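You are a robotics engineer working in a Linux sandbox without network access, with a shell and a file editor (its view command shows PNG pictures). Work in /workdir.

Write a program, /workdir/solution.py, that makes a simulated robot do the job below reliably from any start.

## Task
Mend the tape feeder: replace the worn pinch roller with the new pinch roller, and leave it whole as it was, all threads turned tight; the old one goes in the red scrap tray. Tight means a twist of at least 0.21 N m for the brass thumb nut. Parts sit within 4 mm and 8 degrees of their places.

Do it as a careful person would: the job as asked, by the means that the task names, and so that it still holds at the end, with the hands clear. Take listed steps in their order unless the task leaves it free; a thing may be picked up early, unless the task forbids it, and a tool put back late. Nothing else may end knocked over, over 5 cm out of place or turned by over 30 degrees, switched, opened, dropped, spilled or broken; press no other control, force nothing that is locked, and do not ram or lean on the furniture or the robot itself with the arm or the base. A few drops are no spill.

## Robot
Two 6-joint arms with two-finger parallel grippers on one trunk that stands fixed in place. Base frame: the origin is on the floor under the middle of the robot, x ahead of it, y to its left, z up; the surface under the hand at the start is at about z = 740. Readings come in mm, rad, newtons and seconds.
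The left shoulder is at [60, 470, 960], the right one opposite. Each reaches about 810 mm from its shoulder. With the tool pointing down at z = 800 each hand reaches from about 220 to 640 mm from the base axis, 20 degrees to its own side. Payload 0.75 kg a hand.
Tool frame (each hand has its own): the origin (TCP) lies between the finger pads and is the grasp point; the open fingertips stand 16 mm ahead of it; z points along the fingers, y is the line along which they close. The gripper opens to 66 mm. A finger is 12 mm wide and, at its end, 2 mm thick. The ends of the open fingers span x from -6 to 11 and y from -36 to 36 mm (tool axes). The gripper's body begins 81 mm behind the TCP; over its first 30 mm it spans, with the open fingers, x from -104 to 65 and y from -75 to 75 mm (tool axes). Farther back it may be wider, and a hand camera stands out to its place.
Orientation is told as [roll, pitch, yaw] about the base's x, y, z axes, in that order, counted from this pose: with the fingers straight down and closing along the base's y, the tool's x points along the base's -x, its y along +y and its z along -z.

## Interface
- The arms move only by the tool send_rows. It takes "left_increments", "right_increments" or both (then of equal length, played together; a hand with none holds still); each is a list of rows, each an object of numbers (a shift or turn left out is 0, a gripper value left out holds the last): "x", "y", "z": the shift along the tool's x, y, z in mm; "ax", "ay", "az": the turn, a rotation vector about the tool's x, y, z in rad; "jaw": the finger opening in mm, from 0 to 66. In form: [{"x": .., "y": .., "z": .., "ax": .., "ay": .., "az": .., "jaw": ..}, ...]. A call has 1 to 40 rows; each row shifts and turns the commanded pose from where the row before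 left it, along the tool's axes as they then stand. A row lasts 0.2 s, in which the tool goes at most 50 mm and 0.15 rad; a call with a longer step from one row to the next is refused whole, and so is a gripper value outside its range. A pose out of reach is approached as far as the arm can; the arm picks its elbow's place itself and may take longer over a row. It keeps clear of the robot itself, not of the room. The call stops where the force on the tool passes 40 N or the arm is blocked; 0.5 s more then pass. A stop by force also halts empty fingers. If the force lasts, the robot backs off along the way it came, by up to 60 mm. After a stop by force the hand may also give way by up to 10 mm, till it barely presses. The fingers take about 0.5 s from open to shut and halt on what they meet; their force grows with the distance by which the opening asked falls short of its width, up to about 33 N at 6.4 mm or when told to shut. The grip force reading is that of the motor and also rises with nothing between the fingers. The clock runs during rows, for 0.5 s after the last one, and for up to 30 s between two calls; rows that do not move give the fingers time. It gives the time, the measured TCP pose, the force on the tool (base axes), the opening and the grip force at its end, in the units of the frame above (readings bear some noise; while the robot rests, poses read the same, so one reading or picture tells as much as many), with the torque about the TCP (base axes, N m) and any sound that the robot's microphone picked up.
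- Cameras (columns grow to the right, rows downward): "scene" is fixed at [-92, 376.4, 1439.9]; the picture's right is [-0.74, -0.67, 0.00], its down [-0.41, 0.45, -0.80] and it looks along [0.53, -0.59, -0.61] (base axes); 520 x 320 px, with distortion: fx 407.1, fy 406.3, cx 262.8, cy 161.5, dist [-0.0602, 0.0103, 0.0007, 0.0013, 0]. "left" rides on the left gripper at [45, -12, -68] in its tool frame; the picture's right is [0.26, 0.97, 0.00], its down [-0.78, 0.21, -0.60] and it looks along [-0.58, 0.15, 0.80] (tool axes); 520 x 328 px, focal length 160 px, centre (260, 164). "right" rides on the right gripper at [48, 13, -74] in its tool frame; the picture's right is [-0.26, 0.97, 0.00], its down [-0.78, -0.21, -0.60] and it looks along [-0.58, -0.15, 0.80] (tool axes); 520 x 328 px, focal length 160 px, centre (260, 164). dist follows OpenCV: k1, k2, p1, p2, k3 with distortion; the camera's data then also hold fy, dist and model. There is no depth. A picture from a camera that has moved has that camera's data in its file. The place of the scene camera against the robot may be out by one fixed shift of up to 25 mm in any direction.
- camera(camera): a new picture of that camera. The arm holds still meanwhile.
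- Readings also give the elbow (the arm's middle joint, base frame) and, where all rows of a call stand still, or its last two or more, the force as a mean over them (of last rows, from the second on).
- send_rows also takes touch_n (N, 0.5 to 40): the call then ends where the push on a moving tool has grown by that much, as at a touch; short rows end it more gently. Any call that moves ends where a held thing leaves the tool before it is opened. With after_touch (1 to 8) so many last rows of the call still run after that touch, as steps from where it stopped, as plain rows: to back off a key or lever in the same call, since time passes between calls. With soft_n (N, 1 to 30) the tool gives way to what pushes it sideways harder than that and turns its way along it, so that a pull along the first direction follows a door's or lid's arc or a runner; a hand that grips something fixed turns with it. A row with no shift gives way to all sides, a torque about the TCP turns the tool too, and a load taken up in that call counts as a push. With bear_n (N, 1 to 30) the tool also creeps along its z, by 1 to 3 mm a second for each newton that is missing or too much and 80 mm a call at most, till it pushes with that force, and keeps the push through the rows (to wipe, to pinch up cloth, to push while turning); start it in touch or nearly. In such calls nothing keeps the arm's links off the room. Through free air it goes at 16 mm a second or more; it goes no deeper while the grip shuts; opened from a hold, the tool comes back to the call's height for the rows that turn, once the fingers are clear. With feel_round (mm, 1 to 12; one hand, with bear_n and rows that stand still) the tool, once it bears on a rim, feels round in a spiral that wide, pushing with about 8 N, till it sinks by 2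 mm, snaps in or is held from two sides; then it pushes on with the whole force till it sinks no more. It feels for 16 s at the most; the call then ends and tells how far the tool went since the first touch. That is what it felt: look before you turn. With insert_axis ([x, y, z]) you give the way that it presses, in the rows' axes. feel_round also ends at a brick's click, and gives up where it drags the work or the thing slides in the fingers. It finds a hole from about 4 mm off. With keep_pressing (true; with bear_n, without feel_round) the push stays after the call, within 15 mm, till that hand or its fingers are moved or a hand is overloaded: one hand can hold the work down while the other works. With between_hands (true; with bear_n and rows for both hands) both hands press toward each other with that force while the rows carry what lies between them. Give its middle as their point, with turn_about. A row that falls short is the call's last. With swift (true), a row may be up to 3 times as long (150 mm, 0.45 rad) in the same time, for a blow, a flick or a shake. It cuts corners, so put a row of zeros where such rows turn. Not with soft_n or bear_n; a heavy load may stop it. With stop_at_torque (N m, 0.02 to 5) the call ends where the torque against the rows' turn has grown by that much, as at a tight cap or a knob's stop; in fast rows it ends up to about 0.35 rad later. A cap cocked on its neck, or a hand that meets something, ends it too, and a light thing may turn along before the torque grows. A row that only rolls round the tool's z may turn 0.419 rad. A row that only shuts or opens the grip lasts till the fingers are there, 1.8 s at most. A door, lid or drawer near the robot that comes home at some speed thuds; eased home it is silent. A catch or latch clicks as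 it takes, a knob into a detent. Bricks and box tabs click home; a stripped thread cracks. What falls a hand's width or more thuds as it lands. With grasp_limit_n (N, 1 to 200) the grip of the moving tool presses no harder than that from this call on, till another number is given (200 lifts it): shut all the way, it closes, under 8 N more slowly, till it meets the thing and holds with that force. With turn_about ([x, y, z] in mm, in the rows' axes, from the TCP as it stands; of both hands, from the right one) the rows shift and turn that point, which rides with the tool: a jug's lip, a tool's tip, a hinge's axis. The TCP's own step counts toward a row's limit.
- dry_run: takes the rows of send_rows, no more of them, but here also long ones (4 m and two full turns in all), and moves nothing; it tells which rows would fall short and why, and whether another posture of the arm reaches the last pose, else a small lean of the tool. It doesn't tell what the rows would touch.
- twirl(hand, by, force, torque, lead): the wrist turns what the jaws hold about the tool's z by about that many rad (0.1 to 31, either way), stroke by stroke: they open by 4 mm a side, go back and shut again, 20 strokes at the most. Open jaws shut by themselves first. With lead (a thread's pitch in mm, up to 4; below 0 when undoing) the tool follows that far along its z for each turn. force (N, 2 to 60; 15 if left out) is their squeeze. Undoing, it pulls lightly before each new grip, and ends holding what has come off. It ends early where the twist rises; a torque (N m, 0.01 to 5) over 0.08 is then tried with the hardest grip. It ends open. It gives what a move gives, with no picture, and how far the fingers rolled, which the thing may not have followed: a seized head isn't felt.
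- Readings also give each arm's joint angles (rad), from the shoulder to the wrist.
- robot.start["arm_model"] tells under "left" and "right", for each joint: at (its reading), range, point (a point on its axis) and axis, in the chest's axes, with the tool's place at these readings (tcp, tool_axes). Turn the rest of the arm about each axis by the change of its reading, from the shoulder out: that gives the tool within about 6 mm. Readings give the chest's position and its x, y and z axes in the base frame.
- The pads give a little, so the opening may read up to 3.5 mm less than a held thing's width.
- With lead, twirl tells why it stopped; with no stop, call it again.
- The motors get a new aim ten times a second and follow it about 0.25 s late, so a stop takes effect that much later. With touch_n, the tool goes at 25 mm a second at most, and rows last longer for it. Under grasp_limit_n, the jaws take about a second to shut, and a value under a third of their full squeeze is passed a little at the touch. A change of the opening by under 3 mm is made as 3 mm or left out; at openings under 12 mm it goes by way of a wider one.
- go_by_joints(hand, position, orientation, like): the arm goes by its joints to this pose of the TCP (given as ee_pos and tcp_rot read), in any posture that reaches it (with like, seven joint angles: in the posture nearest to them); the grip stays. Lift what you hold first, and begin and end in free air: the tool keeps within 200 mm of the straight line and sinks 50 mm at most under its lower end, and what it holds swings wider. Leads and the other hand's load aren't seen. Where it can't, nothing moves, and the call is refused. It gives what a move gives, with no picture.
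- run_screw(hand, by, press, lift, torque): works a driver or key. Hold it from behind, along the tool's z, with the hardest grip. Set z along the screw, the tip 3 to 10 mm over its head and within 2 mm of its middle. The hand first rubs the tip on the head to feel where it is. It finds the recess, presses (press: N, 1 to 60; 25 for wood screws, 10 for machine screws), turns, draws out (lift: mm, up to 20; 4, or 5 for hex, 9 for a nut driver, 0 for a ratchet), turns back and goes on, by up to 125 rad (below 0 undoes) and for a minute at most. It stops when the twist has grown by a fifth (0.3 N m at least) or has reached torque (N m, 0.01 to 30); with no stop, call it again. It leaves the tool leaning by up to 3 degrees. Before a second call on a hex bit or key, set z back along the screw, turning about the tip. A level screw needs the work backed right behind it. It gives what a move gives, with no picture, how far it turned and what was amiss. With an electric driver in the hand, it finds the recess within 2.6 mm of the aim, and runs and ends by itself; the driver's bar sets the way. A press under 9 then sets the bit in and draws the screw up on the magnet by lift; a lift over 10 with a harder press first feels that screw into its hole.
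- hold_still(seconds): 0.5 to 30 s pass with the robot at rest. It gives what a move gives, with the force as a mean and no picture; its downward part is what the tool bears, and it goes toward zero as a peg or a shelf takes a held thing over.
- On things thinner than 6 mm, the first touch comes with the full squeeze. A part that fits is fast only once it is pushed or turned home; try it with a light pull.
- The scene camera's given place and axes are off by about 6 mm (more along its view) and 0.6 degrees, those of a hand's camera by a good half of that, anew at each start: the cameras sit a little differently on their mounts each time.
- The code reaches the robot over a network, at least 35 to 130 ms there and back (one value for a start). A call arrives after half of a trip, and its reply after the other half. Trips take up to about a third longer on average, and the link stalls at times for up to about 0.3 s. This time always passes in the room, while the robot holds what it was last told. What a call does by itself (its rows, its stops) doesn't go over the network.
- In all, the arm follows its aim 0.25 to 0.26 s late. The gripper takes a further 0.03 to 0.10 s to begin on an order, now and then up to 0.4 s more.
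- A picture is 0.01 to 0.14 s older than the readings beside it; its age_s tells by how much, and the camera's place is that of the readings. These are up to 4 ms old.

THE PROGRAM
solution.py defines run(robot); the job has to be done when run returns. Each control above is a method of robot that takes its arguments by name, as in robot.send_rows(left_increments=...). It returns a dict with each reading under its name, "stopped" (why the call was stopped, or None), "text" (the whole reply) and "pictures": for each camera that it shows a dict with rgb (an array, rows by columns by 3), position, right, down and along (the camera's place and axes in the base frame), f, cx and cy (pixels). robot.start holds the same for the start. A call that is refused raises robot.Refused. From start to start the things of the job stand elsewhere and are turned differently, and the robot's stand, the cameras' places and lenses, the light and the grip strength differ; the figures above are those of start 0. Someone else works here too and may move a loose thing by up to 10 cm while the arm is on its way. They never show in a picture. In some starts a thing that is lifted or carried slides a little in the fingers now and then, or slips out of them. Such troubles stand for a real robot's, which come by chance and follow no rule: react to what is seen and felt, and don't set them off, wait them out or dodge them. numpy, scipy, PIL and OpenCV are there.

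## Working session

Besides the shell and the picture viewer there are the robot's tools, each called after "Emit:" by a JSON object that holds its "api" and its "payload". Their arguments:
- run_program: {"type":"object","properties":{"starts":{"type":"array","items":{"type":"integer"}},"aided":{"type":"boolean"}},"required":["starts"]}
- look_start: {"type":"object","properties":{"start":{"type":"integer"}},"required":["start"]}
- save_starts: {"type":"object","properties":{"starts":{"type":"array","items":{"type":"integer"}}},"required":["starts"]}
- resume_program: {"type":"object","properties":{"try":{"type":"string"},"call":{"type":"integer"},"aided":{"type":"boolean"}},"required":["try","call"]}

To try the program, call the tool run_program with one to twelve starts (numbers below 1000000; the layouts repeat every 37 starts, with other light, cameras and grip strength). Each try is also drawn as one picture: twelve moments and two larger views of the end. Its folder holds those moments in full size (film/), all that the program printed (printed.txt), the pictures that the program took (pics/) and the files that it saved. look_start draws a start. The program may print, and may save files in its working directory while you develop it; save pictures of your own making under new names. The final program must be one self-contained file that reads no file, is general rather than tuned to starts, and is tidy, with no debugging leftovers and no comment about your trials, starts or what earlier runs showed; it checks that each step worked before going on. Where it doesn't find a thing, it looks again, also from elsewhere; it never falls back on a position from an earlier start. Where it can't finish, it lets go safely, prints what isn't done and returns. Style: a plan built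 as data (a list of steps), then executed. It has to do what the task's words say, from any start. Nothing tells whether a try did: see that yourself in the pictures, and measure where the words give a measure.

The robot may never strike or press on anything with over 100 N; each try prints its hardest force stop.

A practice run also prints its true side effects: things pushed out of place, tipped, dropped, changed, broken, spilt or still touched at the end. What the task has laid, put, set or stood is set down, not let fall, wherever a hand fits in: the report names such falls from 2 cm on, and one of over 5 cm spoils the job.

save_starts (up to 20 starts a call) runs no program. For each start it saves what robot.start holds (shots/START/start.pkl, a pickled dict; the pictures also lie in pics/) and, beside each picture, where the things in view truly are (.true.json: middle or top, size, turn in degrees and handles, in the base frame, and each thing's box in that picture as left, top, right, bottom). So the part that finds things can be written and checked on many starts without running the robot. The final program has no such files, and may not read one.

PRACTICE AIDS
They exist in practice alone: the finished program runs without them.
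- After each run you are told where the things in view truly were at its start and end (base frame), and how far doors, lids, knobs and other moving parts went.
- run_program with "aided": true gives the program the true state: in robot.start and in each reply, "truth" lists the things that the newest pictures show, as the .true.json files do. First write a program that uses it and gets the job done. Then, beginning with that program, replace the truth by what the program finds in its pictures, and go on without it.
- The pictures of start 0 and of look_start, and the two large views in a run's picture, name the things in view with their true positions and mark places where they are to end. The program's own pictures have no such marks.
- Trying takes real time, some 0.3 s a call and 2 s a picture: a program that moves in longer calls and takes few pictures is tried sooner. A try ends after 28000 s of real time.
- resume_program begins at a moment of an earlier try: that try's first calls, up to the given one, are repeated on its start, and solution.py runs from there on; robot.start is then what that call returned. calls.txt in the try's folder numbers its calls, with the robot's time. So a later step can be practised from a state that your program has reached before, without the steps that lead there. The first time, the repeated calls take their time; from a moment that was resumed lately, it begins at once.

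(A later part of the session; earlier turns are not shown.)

```bash
cd /workdir; python3 -c "
import pickle,cv2,numpy as np,json
for k in (1,2):
  ims=[]
  for s in range(12*k,12*k+12):
    d=pickle.load(open(f'shots/{s}/start.pkl','rb'))
    ims.append(d['pictures']['scene']['rgb'][:,:,::-1])
  cv2.imwrite(f'v/a{k}.png',np.vstack([np.hstack(ims[i*3:i*3+3]) for i in range(4)]))
for s in range(40):
    T={}
    for c in ['scene','left','right']:
        for t in json.load(open(f'shots/{s}/pics/000_{c}.true.json'))['things']:
            if 'centre' in t: T[t['name']]=t
    d=pickle.load(open(f'shots/{s}/start.pkl','rb'))
    print(s,' | '.join(n.split()[-1][:5]+' %d %d %d'%(*T[n]['centre'][:2],T[n]['yaw']) if n in T else '-' for n in ['tape feeder frame','new pinch roller','red scrap tray','roller rest','leaflet']), T['tape feeder frame']['centre'][2], d['arm_model']['left']['point'][1], d['chest position'])
import scipy; print(scipy.__version__,cv2.__version__,np.__version__)
"; which gcc g++ cc; python3 -c "import matplotlib" ; python3 -c "import torch"; python3 -c "import sklearn"; python3 -c "import mujoco"
```

```text
0 frame 369 -23 -175 | rolle 561 120 80 | tray 378 -266 -1 | rest 475 150 -90 | leafl 620 -196 -92 794.0 [60.0, 470.0, 0.0] [0.1, -0.1, 960.0]
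1 frame 439 -114 -61 | rolle 596 126 -44 | tray 465 -370 -90 | rest 475 150 -90 | leafl 698 -188 -84 794.0 [60.0, 470.0, 0.0] [-0.0, -0.1, 960.1]
2 frame 382 37 -89 | rolle 369 289 -143 | tray 515 -220 -90 | rest 525 300 -90 | leafl 749 -52 -85 794.0 [60.0, 470.0, 0.0] [-0.2, 0.2, 960.1]
3 frame 402 -46 -93 | rolle 330 147 177 | tray 465 -320 -90 | rest 475 200 -90 | leafl 692 -82 -93 794.0 [60.0, 470.0, 0.0] [0.1, 0.1, 960.0]
4 frame 450 92 -84 | rolle 593 -70 172 | tray 519 -216 -158 | rest 575 150 -90 | - 794.0 [60.0, 470.0, 0.0] [-0.0, -0.0, 960.0]
5 frame 393 125 -82 | rolle 538 368 112 | tray 515 -220 -90 | rest 421 318 -52 | - 794.0 [60.0, 470.0, 0.0] [0.1, -0.0, 960.1]
6 frame 356 189 -62 | rolle 509 179 110 | tray 515 -120 -90 | rest 525 400 -90 | - 794.0 [60.0, 470.0, 0.0] [0.0, 0.0, 959.9]
7 frame 429 -84 -77 | rolle 271 128 -152 | tray 465 -370 -90 | rest 475 150 -90 | - 794.0 [60.0, 470.0, 0.0] [-0.1, -0.1, 960.0]
8 frame 441 50 -49 | rolle 327 341 -128 | tray 465 -170 -90 | rest 475 350 -90 | leafl 687 -4 -92 794.0 [60.0, 470.0, 0.0] [-0.1, -0.1, 960.0]
9 frame 411 -35 -73 | rolle 333 152 -108 | tray 465 -270 -90 | rest 475 250 -90 | leafl 670 -100 -88 794.0 [60.0, 470.0, 0.0] [0.0, -0.1, 960.1]
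10 frame 459 -77 -140 | rolle 368 112 -160 | tray 565 -370 -90 | rest 575 150 -90 | leafl 733 -14 -93 794.0 [60.0, 470.0, 0.0] [-0.2, 0.1, 960.0]
11 frame 353 -165 -92 | rolle 336 184 -26 | tray 465 -370 -90 | rest 475 150 -90 | leafl 702 19 -82 794.0 [60.0, 470.0, 0.0] [-0.1, -0.1, 960.0]
12 frame 337 81 -152 | rolle 523 -21 129 | tray 354 -144 8 | rest 475 250 -90 | leafl 694 102 -91 794.0 [60.0, 470.0, 0.0] [0.1, -0.0, 960.1]
13 frame 472 104 -87 | rolle 300 108 -55 | tray 515 -120 -90 | rest 525 400 -90 | - 794.0 [60.0, 470.0, 0.0] [-0.0, 0.0, 959.7]
14 frame 395 -91 -110 | rolle 563 210 179 | tray 411 -279 178 | rest 565 95 -93 | leafl 682 -204 -87 794.0 [60.0, 470.0, 0.0] [0.1, 0.2, 959.9]
15 frame 362 -9 -96 | rolle 363 124 -177 | tray 465 -320 -90 | rest 363 254 -88 | leafl 680 1 -82 794.0 [60.0, 470.0, 0.0] [0.0, -0.1, 959.8]
16 frame 344 -7 -86 | rolle 549 226 81 | tray 465 -270 -90 | rest 475 250 -90 | leafl 711 -71 -94 794.0 [60.0, 470.0, 0.0] [-0.0, -0.1, 959.9]
17 frame 335 118 -76 | rolle 487 81 11 | tray 432 -106 147 | rest 525 300 -90 | - 794.0 [60.0, 470.0, 0.0] [0.1, 0.2, 960.0]
18 frame 358 -7 -99 | rolle 511 -25 48 | tray 465 -320 -90 | rest 475 200 -90 | leafl 700 -87 -93 794.0 [60.0, 470.0, 0.0] [0.2, 0.1, 960.0]
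19 frame 249 233 -79 | rolle 332 377 -55 | tray 555 103 -45 | rest 194 477 -45 | leafl 503 491 -45 794.0 [60.0, 470.0, 0.0] [-0.1, 0.1, 959.9]
20 frame 447 -107 -113 | rolle 371 134 134 | tray 515 -420 -90 | rest 525 100 -90 | leafl 741 -203 -85 794.0 [60.0, 470.0, 0.0] [-0.1, 0.0, 960.0]
21 frame 322 45 -52 | rolle 501 -12 -102 | tray 391 -181 -17 | rest 475 150 -90 | leafl 699 -84 -91 794.0 [60.0, 470.0, 0.0] [0.0, -0.0, 960.0]
22 frame 327 61 -99 | rolle 545 59 57 | tray 424 -181 -147 | rest 475 200 -90 | leafl 717 -51 -89 794.0 [60.0, 470.0, 0.0] [0.1, 0.1, 959.9]
23 frame 341 -164 -103 | rolle 552 93 129 | tray 465 -370 -90 | rest 475 150 -90 | - 794.0 [60.0, 470.0, 0.0] [0.1, -0.0, 960.0]
24 frame 479 161 -142 | rolle 396 410 152 | - | rest 575 350 -90 | leafl 720 158 -90 794.0 [60.0, 470.0, 0.0] [-0.1, -0.1, 960.1]
25 frame 382 41 -46 | rolle 313 247 -91 | tray 465 -270 -90 | rest 475 250 -90 | leafl 702 89 -88 794.0 [60.0, 470.0, 0.0] [0.1, -0.2, 959.9]
26 frame 378 -118 -100 | rolle 464 17 1 | tray 465 -370 -90 | rest 475 150 -90 | leafl 722 -164 -89 794.0 [60.0, 470.0, 0.0] [0.2, -0.1, 960.0]
27 frame 347 15 -11 | rolle 322 201 64 | tray 465 -170 -90 | rest 475 350 -90 | leafl 709 199 -87 794.0 [60.0, 470.0, 0.0] [0.0, 0.1, 960.0]
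28 frame 363 -52 -120 | rolle 572 -4 -92 | tray 387 -314 -163 | rest 525 50 -90 | leafl 741 -257 -100 794.0 [60.0, 470.0, 0.0] [-0.1, -0.1, 960.1]
29 frame 350 88 -67 | rolle 398 341 -96 | tray 515 -220 -90 | rest 525 300 -90 | - 794.0 [60.0, 470.0, 0.0] [-0.0, -0.0, 960.1]
30 frame 392 12 -163 | rolle 322 148 26 | tray 465 -270 -90 | rest 475 250 -90 | leafl 689 -73 -100 794.0 [60.0, 470.0, 0.0] [0.1, -0.1, 960.0]
31 frame 396 -146 -58 | rolle 525 41 44 | tray 465 -370 -90 | rest 475 150 -90 | leafl 695 -131 -89 794.0 [60.0, 470.0, 0.0] [0.2, -0.1, 960.0]
32 frame 504 225 -82 | rolle 346 366 63 | tray 515 -20 -90 | rest 525 500 -90 | leafl 719 314 -89 794.0 [60.0, 470.0, 0.0] [-0.0, 0.1, 959.9]
33 frame 436 -75 -48 | rolle 399 159 102 | tray 565 -370 -90 | rest 575 150 -90 | - 794.0 [60.0, 470.0, 0.0] [-0.1, -0.1, 960.1]
34 frame 343 -226 -126 | rolle 416 164 -158 | tray 465 -470 -90 | rest 475 50 -90 | - 794.0 [60.0, 470.0, 0.0] [0.0, 0.0, 959.9]
35 frame 412 -125 -23 | rolle 570 314 118 | tray 515 -320 -90 | rest 525 200 -90 | leafl 726 21 -88 794.0 [60.0, 470.0, 0.0] [0.1, 0.2, 959.8]
36 frame 421 -74 -18 | rolle 390 238 110 | tray 465 -370 -90 | rest 475 150 -90 | leafl 673 -4 -100 794.0 [60.0, 470.0, 0.0] [0.1, -0.1, 960.0]
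37 frame 369 -23 -175 | rolle 561 120 80 | tray 378 -266 -1 | rest 475 150 -90 | leafl 620 -196 -92 794.0 [60.0, 470.0, 0.0] [0.2, 0.0, 960.1]
38 frame 439 -114 -61 | rolle 596 126 -44 | tray 465 -370 -90 | rest 475 150 -90 | - 794.0 [60.0, 470.0, 0.0] [-0.1, -0.0, 960.1]
39 frame 382 37 -89 | rolle 369 289 -143 | tray 515 -220 -90 | rest 525 300 -90 | leafl 749 -52 -85 794.0 [60.0, 470.0, 0.0] [0.0, -0.1, 960.0]
1.16.1 4.12.0 2.3.5which: no gcc in (/usr/local/sbin:/usr/local/bin:/usr/sbin:/usr/bin:/sbin:/bin)
which: no g++ in (/usr/local/sbin:/usr/local/bin:/usr/sbin:/usr/bin:/sbin:/bin)
which: no cc in (/usr/local/sbin:/usr/local/bin:/usr/sbin:/usr/bin:/sbin:/bin)
Traceback (most recent call last):
  File "<string>", line 1, in <module>
    import matplotlib
ModuleNotFoundError: No module named 'matplotlib'
Traceback (most recent call last):
  File "<string>", line 1, in <module>
    import torch
ModuleNotFoundError: No module named 'torch'
Traceback (most recent call last):
  File "<string>", line 1, in <module>
    import sklearn
ModuleNotFoundError: No module named 'sklearn'
```

View /workdir/v/a1.png

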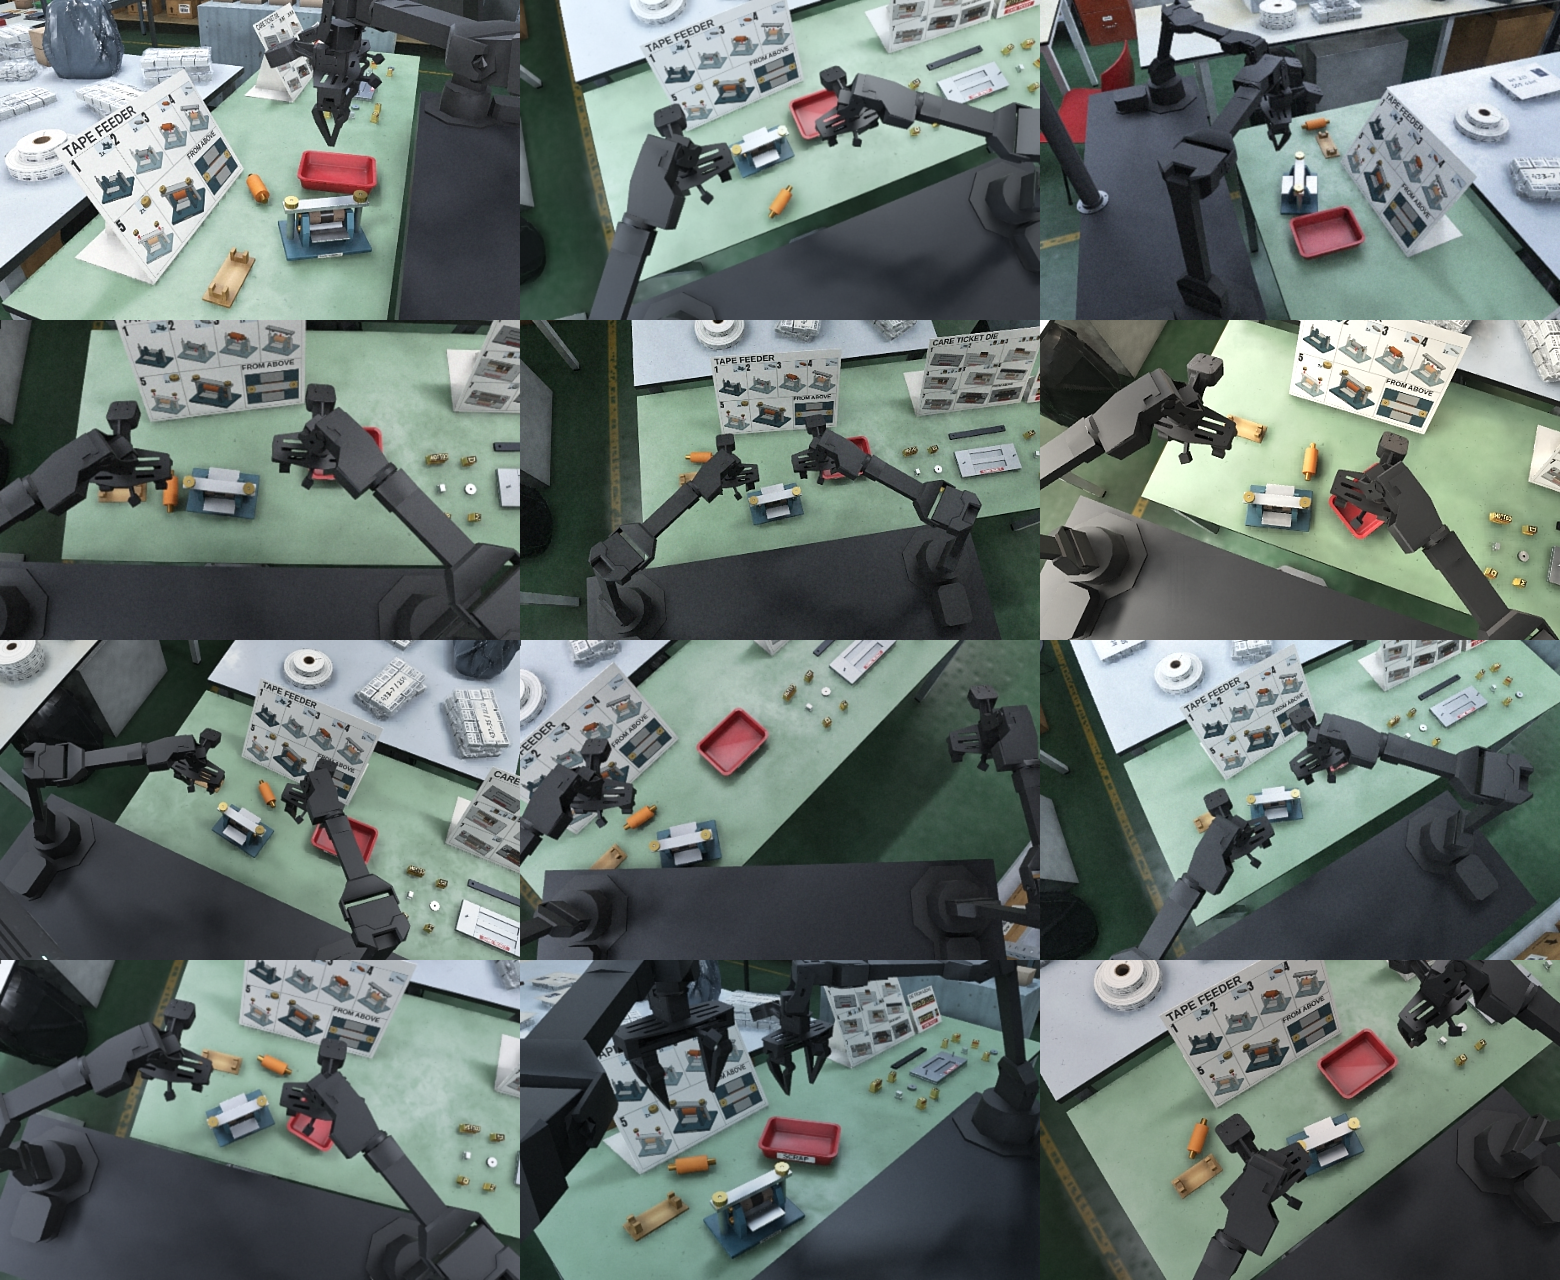

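View /workdir/v/a2.png

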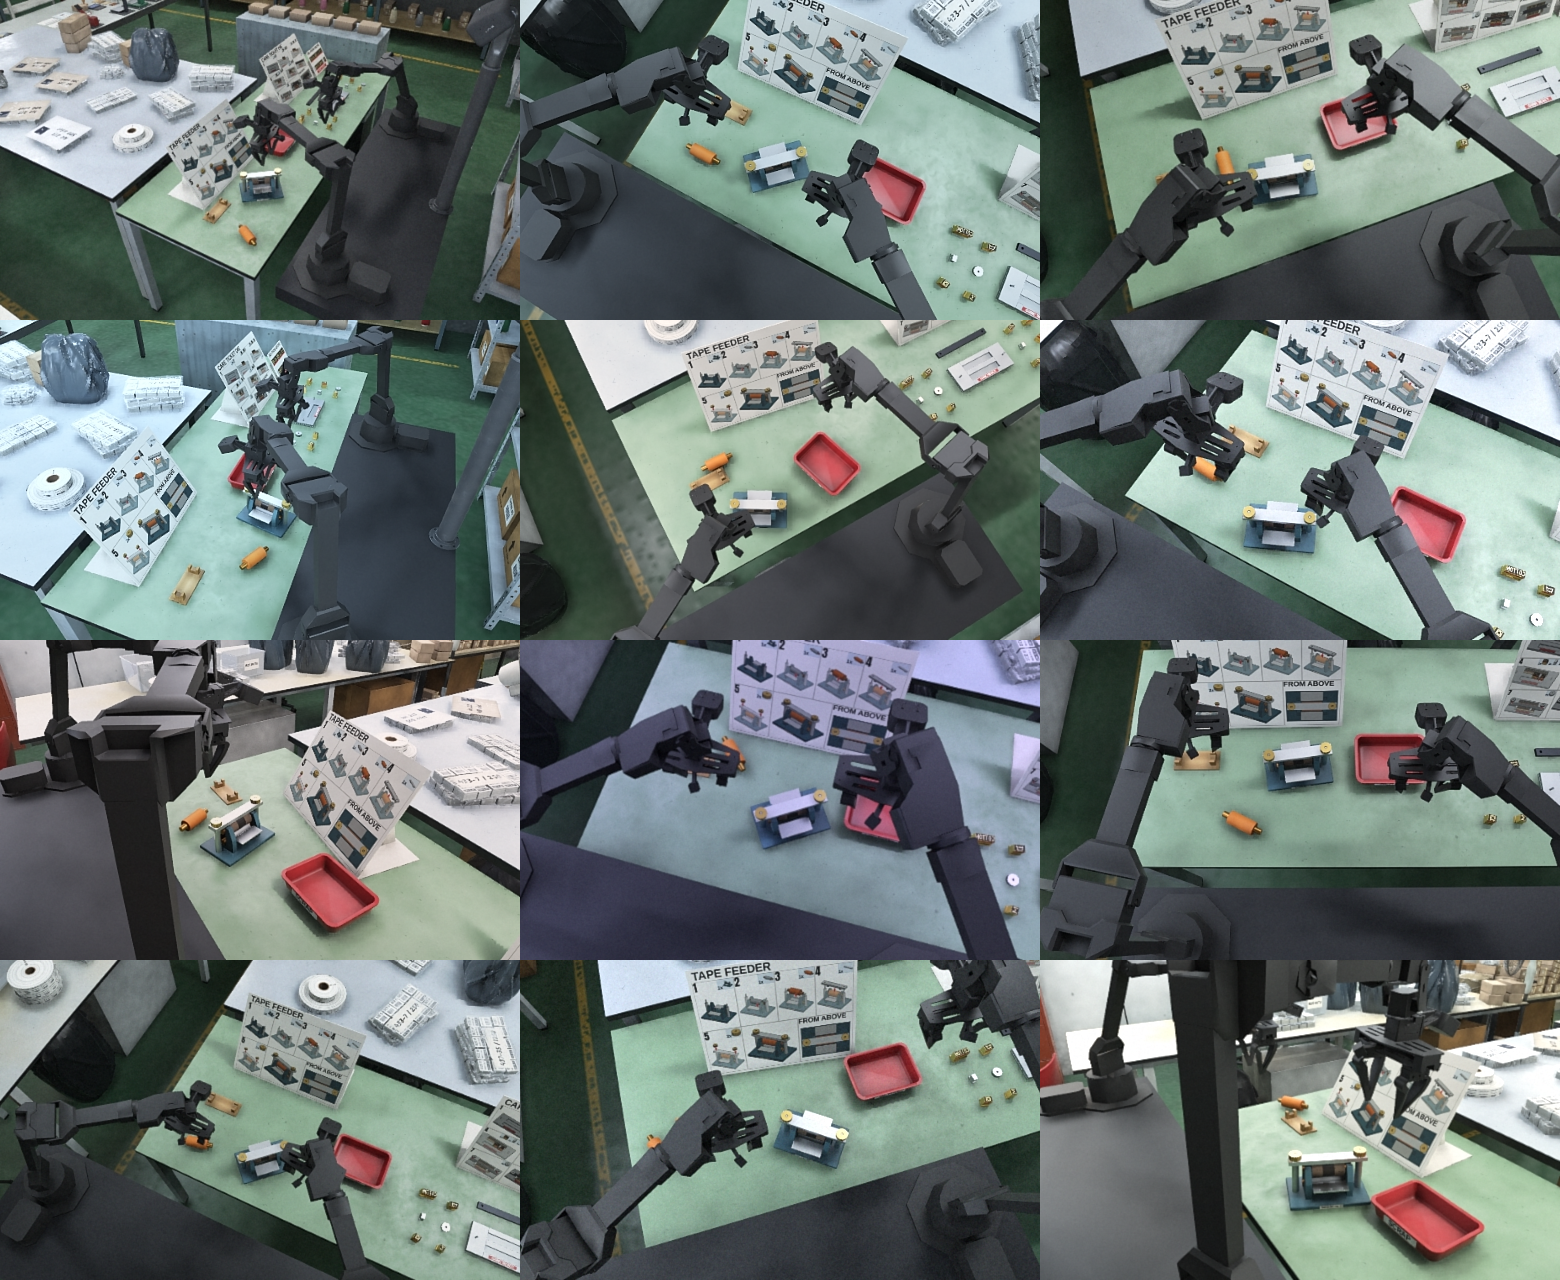

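```bash
cd /workdir; mkdir -p dev; cat > dev/base0.py <<'EOF'
import numpy as np, pickle, time, cv2
from scipy.spatial.transform import Rotation as Rot
R0=np.diag([-1.,1,-1])
def rmat(rpy): return Rot.from_euler('xyz',rpy).as_matrix()@R0
def pose(r,h): return np.array(r[h+'_ee_pos'],float), rmat(r[h+'_tcp_rot'])
LOG=[]
class W:
    def __init__(s,robot): s.robot=robot; s.r=robot.start; LOG.append(('start',{},robot.start))
    def call(s,name,**k):
        r=getattr(s.robot,name)(**k); LOG.append((name,k,r))
        if 'left_ee_pos' in r: s.r=r
        return r
    def save(s): pickle.dump(LOG,open('log.pkl','wb'))
def rows_between(p0,Ra,p1,Rb,step=30,astep=0.12,jaw=None):
    rv=Rot.from_matrix(Ra.T@Rb).as_rotvec(); d=p1-p0
    n=int(max(1,np.ceil(np.linalg.norm(d)/step),np.ceil(np.linalg.norm(rv)/astep)))
    rows=[];R=Ra
    for i in range(n):
        t=R.T@d/n; a=rv/n
        row=dict(x=t[0],y=t[1],z=t[2],ax=a[0],ay=a[1],az=a[2]); row={k:float(v) for k,v in row.items()}
        if jaw is not None: row['jaw']=jaw
        rows.append(row); R=R@Rot.from_rotvec(a).as_matrix()
    return rows
def show(tag,r,h):
    print(tag,r['t'],r[h+'_ee_pos'],r[h+'_tcp_rot'],'F',r[h+'_wrist_force'],'T',r[h+'_ft_torque'],'op',r[h+'_opening'],r[h+'_grasp_force'],r['stopped'])
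def goto(w,h,p,rpy,**k):
    p0,Ra=pose(w.r,h)
    rows=rows_between(p0,Ra,np.array(p,float),rmat(rpy),jaw=k.pop('jaw',None),step=k.pop('step',30))
    r=w.call('send_rows',**{h+'_increments':rows},**k); show('goto %s %s'%(np.round(p,1),np.round(rpy,3)),r,h); return r
EOF
cat dev/base0.py > solution.py; cat >> solution.py <<'EOF'
def run(robot):
    w=W(robot)
    try:
        print(robot.start.keys(), dir(robot))
        print(robot.start['truth'])
        r=goto(w,'right',[300,-400,1050],[0,0,0]); print(r['text']); print(r.keys(), r['pictures'].keys())
        h='left'
        r=goto(w,h,[369,-23,950],[0,0,0])
        r=w.call('camera',camera=h); print(r['text']); print(r.keys())
        for i in range(2):
            r=w.call('send_rows',left_increments=[{}]); show('zero',r,h)
        for ax in 'xyz':
          for d in (1,1,1,1,1,-1,-1,-1,-1,-1,5,-5):
            r=w.call('send_rows',left_increments=[{ax:d}]); show(ax+str(d),r,h)
        for yaw in (0,-1.5,1.5):
            goto(w,h,[369,-23,920],[0,0,yaw]); w.call('camera',camera=h)
            goto(w,h,[299,-30,885],[0,0,yaw]); w.call('camera',camera=h)
        w.call('send_rows',left_increments=[{'jaw':30}]); w.call('camera',camera=h)
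        w.call('send_rows',left_increments=[{'jaw':0}]); w.call('camera',camera=h)
        w.call('camera',camera='scene')
    finally: w.save()
EOF
```

```text
(no output)
```

Emit:
{"api": "run_program", "payload": {"starts": [0], "aided": true}}

```text
start 0: the program ran to its end; ended at 50 s after 58 calls; force stops 0; side effects: none; picture: runs/003_start0/film.png
truly, at the start (base frame, mm): tape feeder frame middle [369.0, -23.0, 794.0], turned -175.0 degrees; drive roller middle [369.0, -23.0, 772.0], turned -175.0 degrees; new pinch roller middle [561.0, 120.0, 758.0], turned 80.0 degrees; pressure bridge middle [369.0, -23.0, 826.0], turned -175.0 degrees; brass thumb nut middle [438.0, -16.0, 843.0], turned -175.0 degrees; brass thumb nut middle [299.0, -30.0, 843.0], turned -175.0 degrees; worn pinch roller middle [369.0, -23.0, 806.0], turned -175.0 degrees; red scrap tray top [378.0, -266.0, 744.0], turned -1.0 degrees; roller rest middle [475.0, 150.0, 755.0], turned -90.0 degrees; red scrap tray middle [378.0, -266.0, 760.0], turned -1.0 degrees; leaflet middle [620.0, -196.0, 873.0], turned -92.0 degrees
truly, at the end (base frame, mm): tape feeder frame middle [369.0, -23.0, 794.0], turned -175.0 degrees; drive roller middle [369.0, -23.0, 772.0], turned -175.0 degrees; new pinch roller middle [561.0, 120.0, 758.0], turned 80.0 degrees; pressure bridge middle [369.0, -23.0, 826.0], turned -175.0 degrees; brass thumb nut middle [438.0, -16.0, 843.0], turned -175.0 degrees; brass thumb nut middle [299.0, -30.0, 843.0], turned -175.0 degrees; worn pinch roller middle [369.0, -23.0, 806.0], turned -175.0 degrees; red scrap tray top [378.0, -266.0, 744.0], turned -1.0 degrees; red scrap tray middle [378.0, -266.0, 760.0],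 turned -1.0 degrees; roller rest middle [475.0, 150.0, 755.0], turned -90.0 degrees; leaflet middle [620.0, -196.0, 873.0], turned -92.0 degrees; square sign block middle [305.0, -620.0, 755.0], turned -104.0 degrees; aluminium spacer middle [380.0, -620.0, 751.0], turned -85.0 degrees; cotton word block middle [460.0, -615.0, 755.0], turned -84.0 degrees; size letter block middle [305.0, -700.0, 755.0], turned -10.0 degrees; thumb nut middle [380.0, -700.0, 745.0], turned 0.0 degrees
.005] F [-3.3, 6.0, -1.7] T [-0.18, -0.12, -0.02] op 65.9 0.1 None
y5 23.9 [364.5, -9.1, 933.1] [0.039, 0.021, -0.005] F [8.2, -12.2, 1.0] T [0.14, 0.13, 0.01] op 65.9 0.1 None
y-5 24.6 [367.6, -14.0, 960.9] [-0.009, -0.009, -0.005] F [-4.3, 6.9, -0.5] T [-0.15, -0.1, -0.02] op 65.9 0.1 None
z1 25.4 [367.2, -13.8, 958.8] [-0.004, -0.005, -0.005] F [-3.2, 6.0, -0.5] T [-0.19, -0.08, -0.04] op 65.9 0.0 None
z1 26.2 [367.5, -13.8, 958.3] [-0.004, -0.005, -0.005] F [-3.4, 5.7, -0.6] T [-0.1, -0.02, -0.01] op 65.9 0.1 None
z1 27.1 [366.9, -13.0, 943.0] [0.017, 0.009, -0.005] F [1.6, -2.6, -1.1] T [0.04, 0.08, -0.01] op 65.9 0.2 None
z1 27.8 [367.0, -13.2, 943.1] [0.016, 0.007, -0.005] F [4.6, -5.2, 0.6] T [0.11, 0.15, 0.01] op 65.9 0.1 None
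z1 28.6 [367.0, -13.3, 943.1] [0.016, 0.007, -0.005] F [3.3, -4.7, 0.8] T [0.15, 0.13, -0.06] op 65.9 0.1 None
z-1 29.4 [367.0, -13.3, 943.1] [0.016, 0.007, -0.005] F [3.1, -5.4, 0.9] T [0.14, 0.14, -0.01] op 65.9 0.2 None
z-1 30.2 [367.2, -13.8, 944.3] [0.014, 0.005, -0.005] F [-3.1, 5.7, -3.0] T [-0.22, -0.06, -0.01] op 65.9 0.0 None
z-1 30.9 [366.7, -13.3, 945.3] [0.014, 0.005, -0.005] F [-4.3, 6.1, -2.8] T [-0.19, -0.08, -0.01] op 65.9 0.1 None
z-1 31.7 [366.6, -13.1, 945.6] [0.014, 0.005, -0.005] F [-3.1, 5.3, -3.0] T [-0.19, -0.07, 0.02] op 65.9 0.1 None
z-1 32.5 [367.2, -14.0, 959.4] [-0.005, -0.007, -0.005] F [-3.4, 5.2, -1.2] T [-0.16, -0.08, -0.04] op 65.9 0.2 None
z5 33.3 [367.1, -14.1, 943.9] [0.012, 0.005, -0.005] F [3.7, -6.4, 2.3] T [0.18, 0.14, 0.02] op 65.9 0.1 None
z-5 34.0 [366.9, -13.6, 951.5] [0.007, 0.002, -0.005] F [-4.0, 5.1, -1.5] T [-0.17, -0.09, -0.03] op 65.9 0.1 None
goto [369 -23 920] [0 0 0] 35.0 [371.0, -21.9, 929.8] [-0.01, -0.009, 0.005] F [-4.1, 6.2, 0.1] T [0.16, 0.02, 0.01] op 65.9 0.0 None
goto [299 -30 885] [0 0 0] 36.3 [296.6, -25.9, 858.3] [0.042, 0.019, -0.004] F [4.8, -9.3, -1.6] T [0.17, 0.03, -0.02] op 65.9 0.0 None
goto [369 -23 920] [ 0.   0.  -1.5] 39.6 [367.6, -26.6, 946.4] [0.019, -0.049, -1.498] F [0.6, -3.5, 2.5] T [0.12, 0.01, 0.07] op 65.9 0.1 None
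goto [299 -30 885] [ 0.   0.  -1.5] 41.1 [301.1, -25.7, 862.3] [-0.019, 0.042, -1.503] F [7.4, -14.5, -0.4] T [0.19, 0.04, -0.03] op 65.9 0.1 None
goto [369 -23 920] [0.  0.  1.5] 47.1 [364.9, -25.1, 942.8] [-0.021, 0.038, 1.5] F [-6.5, 10.5, -2.8] T [-0.1, -0.03, -0.01] op 65.9 0.0 None
goto [299 -30 885] [0.  0.  1.5] 48.4 [300.1, -26.7, 864.4] [0.021, -0.039, 1.503] F [7.4, -15.2, -1.8] T [0.13, 0.11, 0.02] op 65.9 0.0 None
```

```bash
cd /workdir; ls runs/003_start0 runs/003_start0/*/; cut -c1-900 runs/003_start0/printed.txt | head -90; head -20 runs/003_start0/calls.txt
```

```text
runs/003_start0:
calls.txt
film
film.png
log.pkl
pics
printed.txt
solution.py

runs/003_start0/film/:
00_0s.png
01_5s.png
02_11s.png
03_16s.png
04_22s.png
05_27s.png
06_27s.png
07_32s.png
08_40s.png
09_47s.png
10_50s.png
11_50s.png

runs/003_start0/pics/:
000_left.json
000_left.png
000_right.json
000_right.png
000_scene.json
000_scene.png
003_left.json
003_left.png
049_left.json
049_left.png
051_left.json
051_left.png
054_left.json
054_left.png
056_left.json
056_left.png
059_left.json
059_left.png
061_left.json
061_left.png
063_left.json
063_left.png
065_left.json
065_left.png
066_scene.json
066_scene.png
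dict_keys(['stopped', 'text', 't', 'left_ee_pos', 'left_tcp_rot', 'left_wrist_force', 'left_ft_torque', 'left_opening', 'left_grasp_force', 'left_joint angles', 'left_elbow', 'right_ee_pos', 'right_tcp_rot', 'right_wrist_force', 'right_ft_torque', 'right_opening', 'right_grasp_force', 'right_joint angles', 'right_elbow', 'chest position', 'chest axes', 'truth', 'pictures', 'arm_model']) ['Refused', '__class__', '__delattr__', '__dict__', '__dir__', '__doc__', '__eq__', '__firstlineno__', '__format__', '__ge__', '__getattr__', '__getattribute__', '__getstate__', '__gt__', '__hash__', '__init__', '__init_subclass__', '__le__', '__lt__', '__module__', '__ne__', '__new__', '__reduce__', '__reduce_ex__', '__repr__', '__setattr__', '__sizeof__', '__static_attributes__', '__str__', '__subclasshook__', '__weakref__', '_answer', '_n', 'start']
[{'name': 'tape feeder frame', 'centre': [369.0, -23.0, 794.0], 'size': [175.0, 115.0, 108.0], 'yaw': -175.0, 'tilt': 0, 'foot_top_z': [740.0, 848.0]}, {'name': 'drive roller', 'centre': [369.0, -23.0, 772.0], 'size': [110.0, 32.0, 32.0], 'yaw': -175.0, 'tilt': 0, 'foot_top_z': [756.0, 788.0]}, {'name': 'new pinch roller', 'centre': [561.0, 120.0, 758.0], 'size': [110.0, 36.0, 36.0], 'yaw': 80.0, 'tilt': 0, 'foot_top_z': [740.0, 776.0]}, {'name': 'pressure bridge', 'centre': [369.0, -23.0, 826.0], 'size': [170.0, 28.0, 22.0], 'yaw': -175.0, 'tilt': 0, 'foot_top_z': [815.0, 837.0]}, {'name': 'brass thumb nut', 'centre': [438.0, -16.0, 843.0], 'size': [28.0, 28.0, 12.0], 'yaw': -175.0, 'tilt': 0, 'foot_top_z': [837.0, 849.0]}, {'name': 'brass thumb nut', 'centre': [299.0, -30.0, 843.0], 'size': [28.0, 28.0, 12.0], 'yaw': -175.0, 'tilt': 0, 'foot_top_z': [837.0, 849.0]}, {'name': 'worn pinc
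goto [ 300 -400 1050] [0 0 0] 2.2 [301.8, -397.5, 1048.0] [0.0, 0.014, 0.0] F [6.2, 1.8, 2.8] T [-0.06, 0.14, 0.01] op 65.9 0.1 None
t: 2.2
left_ee_pos: [328.5, 133.1, 1057.3]
left_tcp_rot: [0.009, 0.007, 0.0]
left_wrist_force: [-3.2, 2.5, -1.6]
left_ft_torque: [-0.18, -0.12, -0.03]
left_opening: 65.9
left_grasp_force: 0.0
left_joint angles: [0.897, 0.257, 0.0, 1.241, 0.0, 1.655, 0.897]
left_elbow: [143.1, 365.0, 1235.1]
right_ee_pos: [301.8, -397.5, 1048.0]
right_tcp_rot: [0.0, 0.014, 0.0]
right_wrist_force: [6.2, 1.8, 2.8]
right_ft_torque: [-0.06, 0.14, 0.01]
right_opening: 65.9
right_grasp_force: 0.1
right_joint angles: [0.288, -0.342, 0.0, 1.962, 0.003, 1.536, 0.288]
right_elbow: [17.1, -483.0, 1262.9]
right joints allow a turn about the tool's z of: [2.793, -3.316]
chest position: [0.1, -0.1, 960.0]
chest axes: [[1.0, 0.0, 0.0], [0.0, 1.0, 0.0], [0.0, 0.0, 1.0]]
dict_keys(['stopped', 'text', 't', 'left_ee_pos', 'left_tcp_rot', 'left_wrist_force', 'left_ft_torque', 'left_opening', 'left_grasp_force', 'left_joint angles', 'left_elbow', 'right_ee_pos', 'right_tcp_rot', 'right_wrist_force', 'right_ft_torque', 'right_opening', 'right_grasp_force', 'right_joint angles', 'right_elbow', "right joints allow a turn about the tool's z of", 'chest position', 'chest axes', 'truth', 'pictures']) dict_keys([])
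goto [369 -23 950] [0 0 0] 4.3 [368.7, -14.4, 962.1] [-0.014, -0.01, -0.005] F [-1.9, 4.6, 0.2] T [-0.18, -0.06, -0.03] op 65.9 0.0 None
taken
dict_keys(['stopped', 'text', 'taken', 'truth', 'pictures'])
zero 5.2 [368.2, -14.0, 959.1] [-0.005, -0.005, -0.005] F [-1.6, 3.2, 1.3] T [-0.23, -0.06, -0.02] op 65.9 0.1 None
zero 6.0 [368.1, -14.0, 959.2] [-0.005, -0.005, -0.005] F [-2.3, 3.3, 1.1] T [-0.2, -0.05, -0.04] op 65.9 0.0 None
x1 6.7 [367.7, -14.4, 959.1] [-0.005, -0.005, -0.005] F [-1.0, 2.1, 0.1] T [-0.16, 0.0, -0.04] op 65.9 0.2 None
x1 7.5 [366.6, -14.0, 943.4] [0.02, 0.011, -0.004] F [3.1, -2.6, -1.6] T [0.11, 0.16, -0.03] op 65.9 0.2 None
x1 8.3 [365.0, -13.8, 935.1] [0.033, 0.019, -0.004] F [6.3, -8.5, -1.1] T [0.14, 0.16, -0.05] op 65.9 0.1 None
x1 9.1 [364.0, -13.0, 934.6] [0.033, 0.019, -0.004] F [9.1, -12.2, 0.9] T [0.13, 0.12, -0.07] op 65.9 0.0 None
x1 9.8 [362.5, -13.1, 935.3] [0.031, 0.018, -0.004] F [9.0, -13.8, 1.3] T [0.13, 0.12, -0.02] op 65.9 0.1 None
x-1 10.6 [362.9, -14.0, 937.4] [0.028, 0.016, -0.004] F [-1.2, 1.7, -3.7] T [-0.19, -0.07, -0.01] op 65.9 0.0 None
x-1 11.4 [363.0, -13.9, 938.0] [0.028, 0.016, -0.004] F [-1.5, 1.7, -3.7] T [-0.21, -0.08, -0.02] op 65.9 0.0 None
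x-1 12.2 [363.6, -14.9, 946.4] [0.016, 0.007, -0.004] F [-3.2, 4.2, -3.1] T [-0.22, -0.07, -0.03] op 65.9 0.1 None
x-1 12.9 [363.6, -14.7, 948.6] [0.012, 0.005, -0.005] F [-2.6, 4.6, -2.9] T [-0.18, -0.08, 0.04] op 65.9 0.1 None
x-1 13.7 [364.7, -15.4, 959.0] [-0.005, -0.005, -0.005] F [-4.1, 5.0, -0.5] T [-0.16, -0.05, 0.01] op 65.9 0.3 None
x5 14.5 [362.8, -12.4, 932.3] [0.038, 0.023, -0.003] F [9.4, -12.9, 0.5] T [0.15, 0.16, 0.02] op 65.9 0.0 None
x-5 15.3 [364.7, -15.2, 950.9] [0.007, 0.002, -0.005] F [-3.7, 4.6, -1.6] T [-0.2, -0.09, -0.01] op 65.9 0.1 None
y1 16.1 [365.0, -14.9, 958.7] [-0.004, -0.005, -0.005] F [-4.1, 4.9, -1.3] T [-0.19, -0.1, -0.03] op 65.9 0.0 None
y1 16.8 [365.0, -13.0, 943.5] [0.021, 0.011, -0.005] F [4.3, -8.9, 0.5] T [0.17, 0.15, 0.01] op 65.9 0.1 None
y1 17.6 [364.6, -11.9, 935.2] [0.033, 0.018, -0.005] F [8.5, -13.5, 1.0] T [0.13, 0.15, 0.02] op 65.9 0.2 None
y1 18.4 [364.2, -11.4, 935.7] [0.033, 0.018, -0.005] F [8.9, -15.1, 1.2] T [0.18, 0.12, 0.02] op 65.9 0.0 None
y1 19.2 [365.0, -9.8, 935.9] [0.033, 0.018, -0.005] F [9.3, -15.2, 1.7] T [0.14, 0.15, 0.02] op 65.9 0.1 None
y-1 20.0 [365.1, -9.8, 936.2] [0.032, 0.018, -0.005] F [4.4, -7.7, -1.0] T [0.1, 0.08, -0.01] op 65.9 0.0 None
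y-1 20.8 [365.3, -10.4, 936.5] [0.032, 0.018, -0.005] F [-0.5, 1.7, -3.8] T [-0.08, -0.06, -0.02] op 65.9 0.1 None
y-1 21.5 [366.5, -12.0, 944.5] [0.017, 0.009, -0.005] F [-2.0, 3.9, -3.2] T [-0.22, -0.11, -0.01] op 65.9 0.1 None
y-1 22.3 [367.1, -13.2, 954.3] [0.003, 0.0, -0.005] F [-3.3, 7.1, -0.7] T [-0.18, -0.07, -0.01] op 65.9 0.2 None
y-1 23.1 [367.2, -12.9, 956.1] [0.002, -0.002, -0.005] F [-3.3, 6.0, -1.7] T [-0.18, -0.12, -0.02] op 65.9 0.1 None
y5 23.9 [364.5, -9.1, 933.1] [0.039, 0.021, -0.005] F [8.2, -12.2, 1.0] T [0.14, 0.13, 0.01] op 65.9 0.1 None
y-5 24.6 [367.6, -14.0, 960.9] [-0.009, -0.009, -0.005] F [-4.3, 6.9, -0.5] T [-0.15, -0.1, -0.02] op 65.9 0.1 None
z1 25.4 [367.2, -13.8, 958.8] [-0.004, -0.005, -0.005] F [-3.2, 6.0, -0.5] T [-0.19, -0.08, -0.04] op 65.9 0.0 None
z1 26.2 [367.5, -13.8, 958.3] [-0.004, -0.005, -0.005] F [-3.4, 5.7, -0.6] T [-0.1, -0.02, -0.01] op 65.9 0.1 None
z1 27.1 [366.9, -13.0, 943.0] [0.017, 0.009, -0.005] F [1.6, -2.6, -1.1] T [0.04, 0.08, -0.01] op 65.9 0.2 None
z1 27.8 [367.0, -13.2, 943.1] [0.016, 0.007, -0.005] F [4.6, -5.2, 0.6] T [0.11, 0.15, 0.01] op 65.9 0.1 None
z1 28.6 [367.0, -13.3, 943.1] [0.016, 0.007, -0.005] F [3.3, -4.7, 0.8] T [0.15, 0.13, -0.06] op 65.9 0.1 None
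z-1 29.4 [367.0, -13.3, 943.1] [0.016, 0.007, -0.005] F [3.1, -5.4, 0.9] T [0.14, 0.14, -0.01] op 65.9 0.2 None
z-1 30.2 [367.2, -13.8, 944.3] [0.014, 0.005, -0.005] F [-3.1, 5.7, -3.0] T [-0.22, -0.06, -0.01] op 65.9 0.0 None
z-1 30.9 [366.7, -13.3, 945.3] [0.014, 0.005, -0.005] F [-4.3, 6.1, -2.8] T [-0.19, -0.08, -0.01] op 65.9 0.1 None
z-1 31.7 [366.6, -13.1, 945.6] [0.014, 0.005, -0.005] F [-3.1, 5.3, -3.0] T [-0.19, -0.07, 0.02] op 65.9 0.1 None
z-1 32.5 [367.2, -14.0, 959.4] [-0.005, -0.007, -0.005] F [-3.4, 5.2, -1.2] T [-0.16, -0.08, -0.04] op 65.9 0.2 None
z5 33.3 [367.1, -14.1, 943.9] [0.012, 0.005, -0.005] F [3.7, -6.4, 2.3] T [0.18, 0.14, 0.02] op 65.9 0.1 None
z-5 34.0 [366.9, -13.6, 951.5] [0.007, 0.002, -0.005] F [-4.0, 5.1, -1.5] T [-0.17, -0.09, -0.03] op 65.9 0.1 None
goto [369 -23 920] [0 0 0] 35.0 [371.0, -21.9, 929.8] [-0.01, -0.009, 0.005] F [-4.1, 6.2, 0.1] T [0.16, 0.02, 0.01] op 65.9 0.0 None
goto [299 -30 885] [0 0 0] 36.3 [296.6, -25.9, 858.3] [0.042, 0.019, -0.004] F [4.8, -9.3, -1.6] T [0.17, 0.03, -0.02] op 65.9 0.0 None
goto [369 -23 920] [ 0.   0.  -1.5] 39.6 [367.6, -26.6, 946.4] [0.019, -0.049, -1.498] F [0.6, -3.5, 2.5] T [0.12, 0.01, 0.07] op 65.9 0.1 None
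goto [299 -30 885] [ 0.   0.  -1.5] 41.1 [301.1, -25.7, 862.3] [-0.019, 0.042, -1.503] F [7.4, -14.5, -0.4] T [0.19, 0.04, -0.03] op 65.9 0.1 None
goto [369 -23 920] [0.  0.  1.5] 47.1 [364.9, -25.1, 942.8] [-0.021, 0.038, 1.5] F [-6.5, 10.5, -2.8] T [-0.1, -0.03, -0.01] op 65.9 0.0 None
goto [299 -30 885] [0.  0.  1.5] 48.4 [300.1, -26.7, 864.4] [0.021, -0.039, 1.503] F [7.4, -15.2, -1.8] T [0.13, 0.11, 0.02] op 65.9 0.0 None
1 2.2 s send_rows
2 4.3 s send_rows
3 4.4 s camera
4 5.2 s send_rows
5 6.0 s send_rows
6 6.7 s send_rows
7 7.5 s send_rows
8 8.3 s send_rows
9 9.1 s send_rows
10 9.8 s send_rows
11 10.6 s send_rows
12 11.4 s send_rows
13 12.2 s send_rows
14 12.9 s send_rows
15 13.7 s send_rows
16 14.5 s send_rows
17 15.3 s send_rows
18 16.1 s send_rows
19 16.8 s send_rows
20 17.6 s send_rows
```

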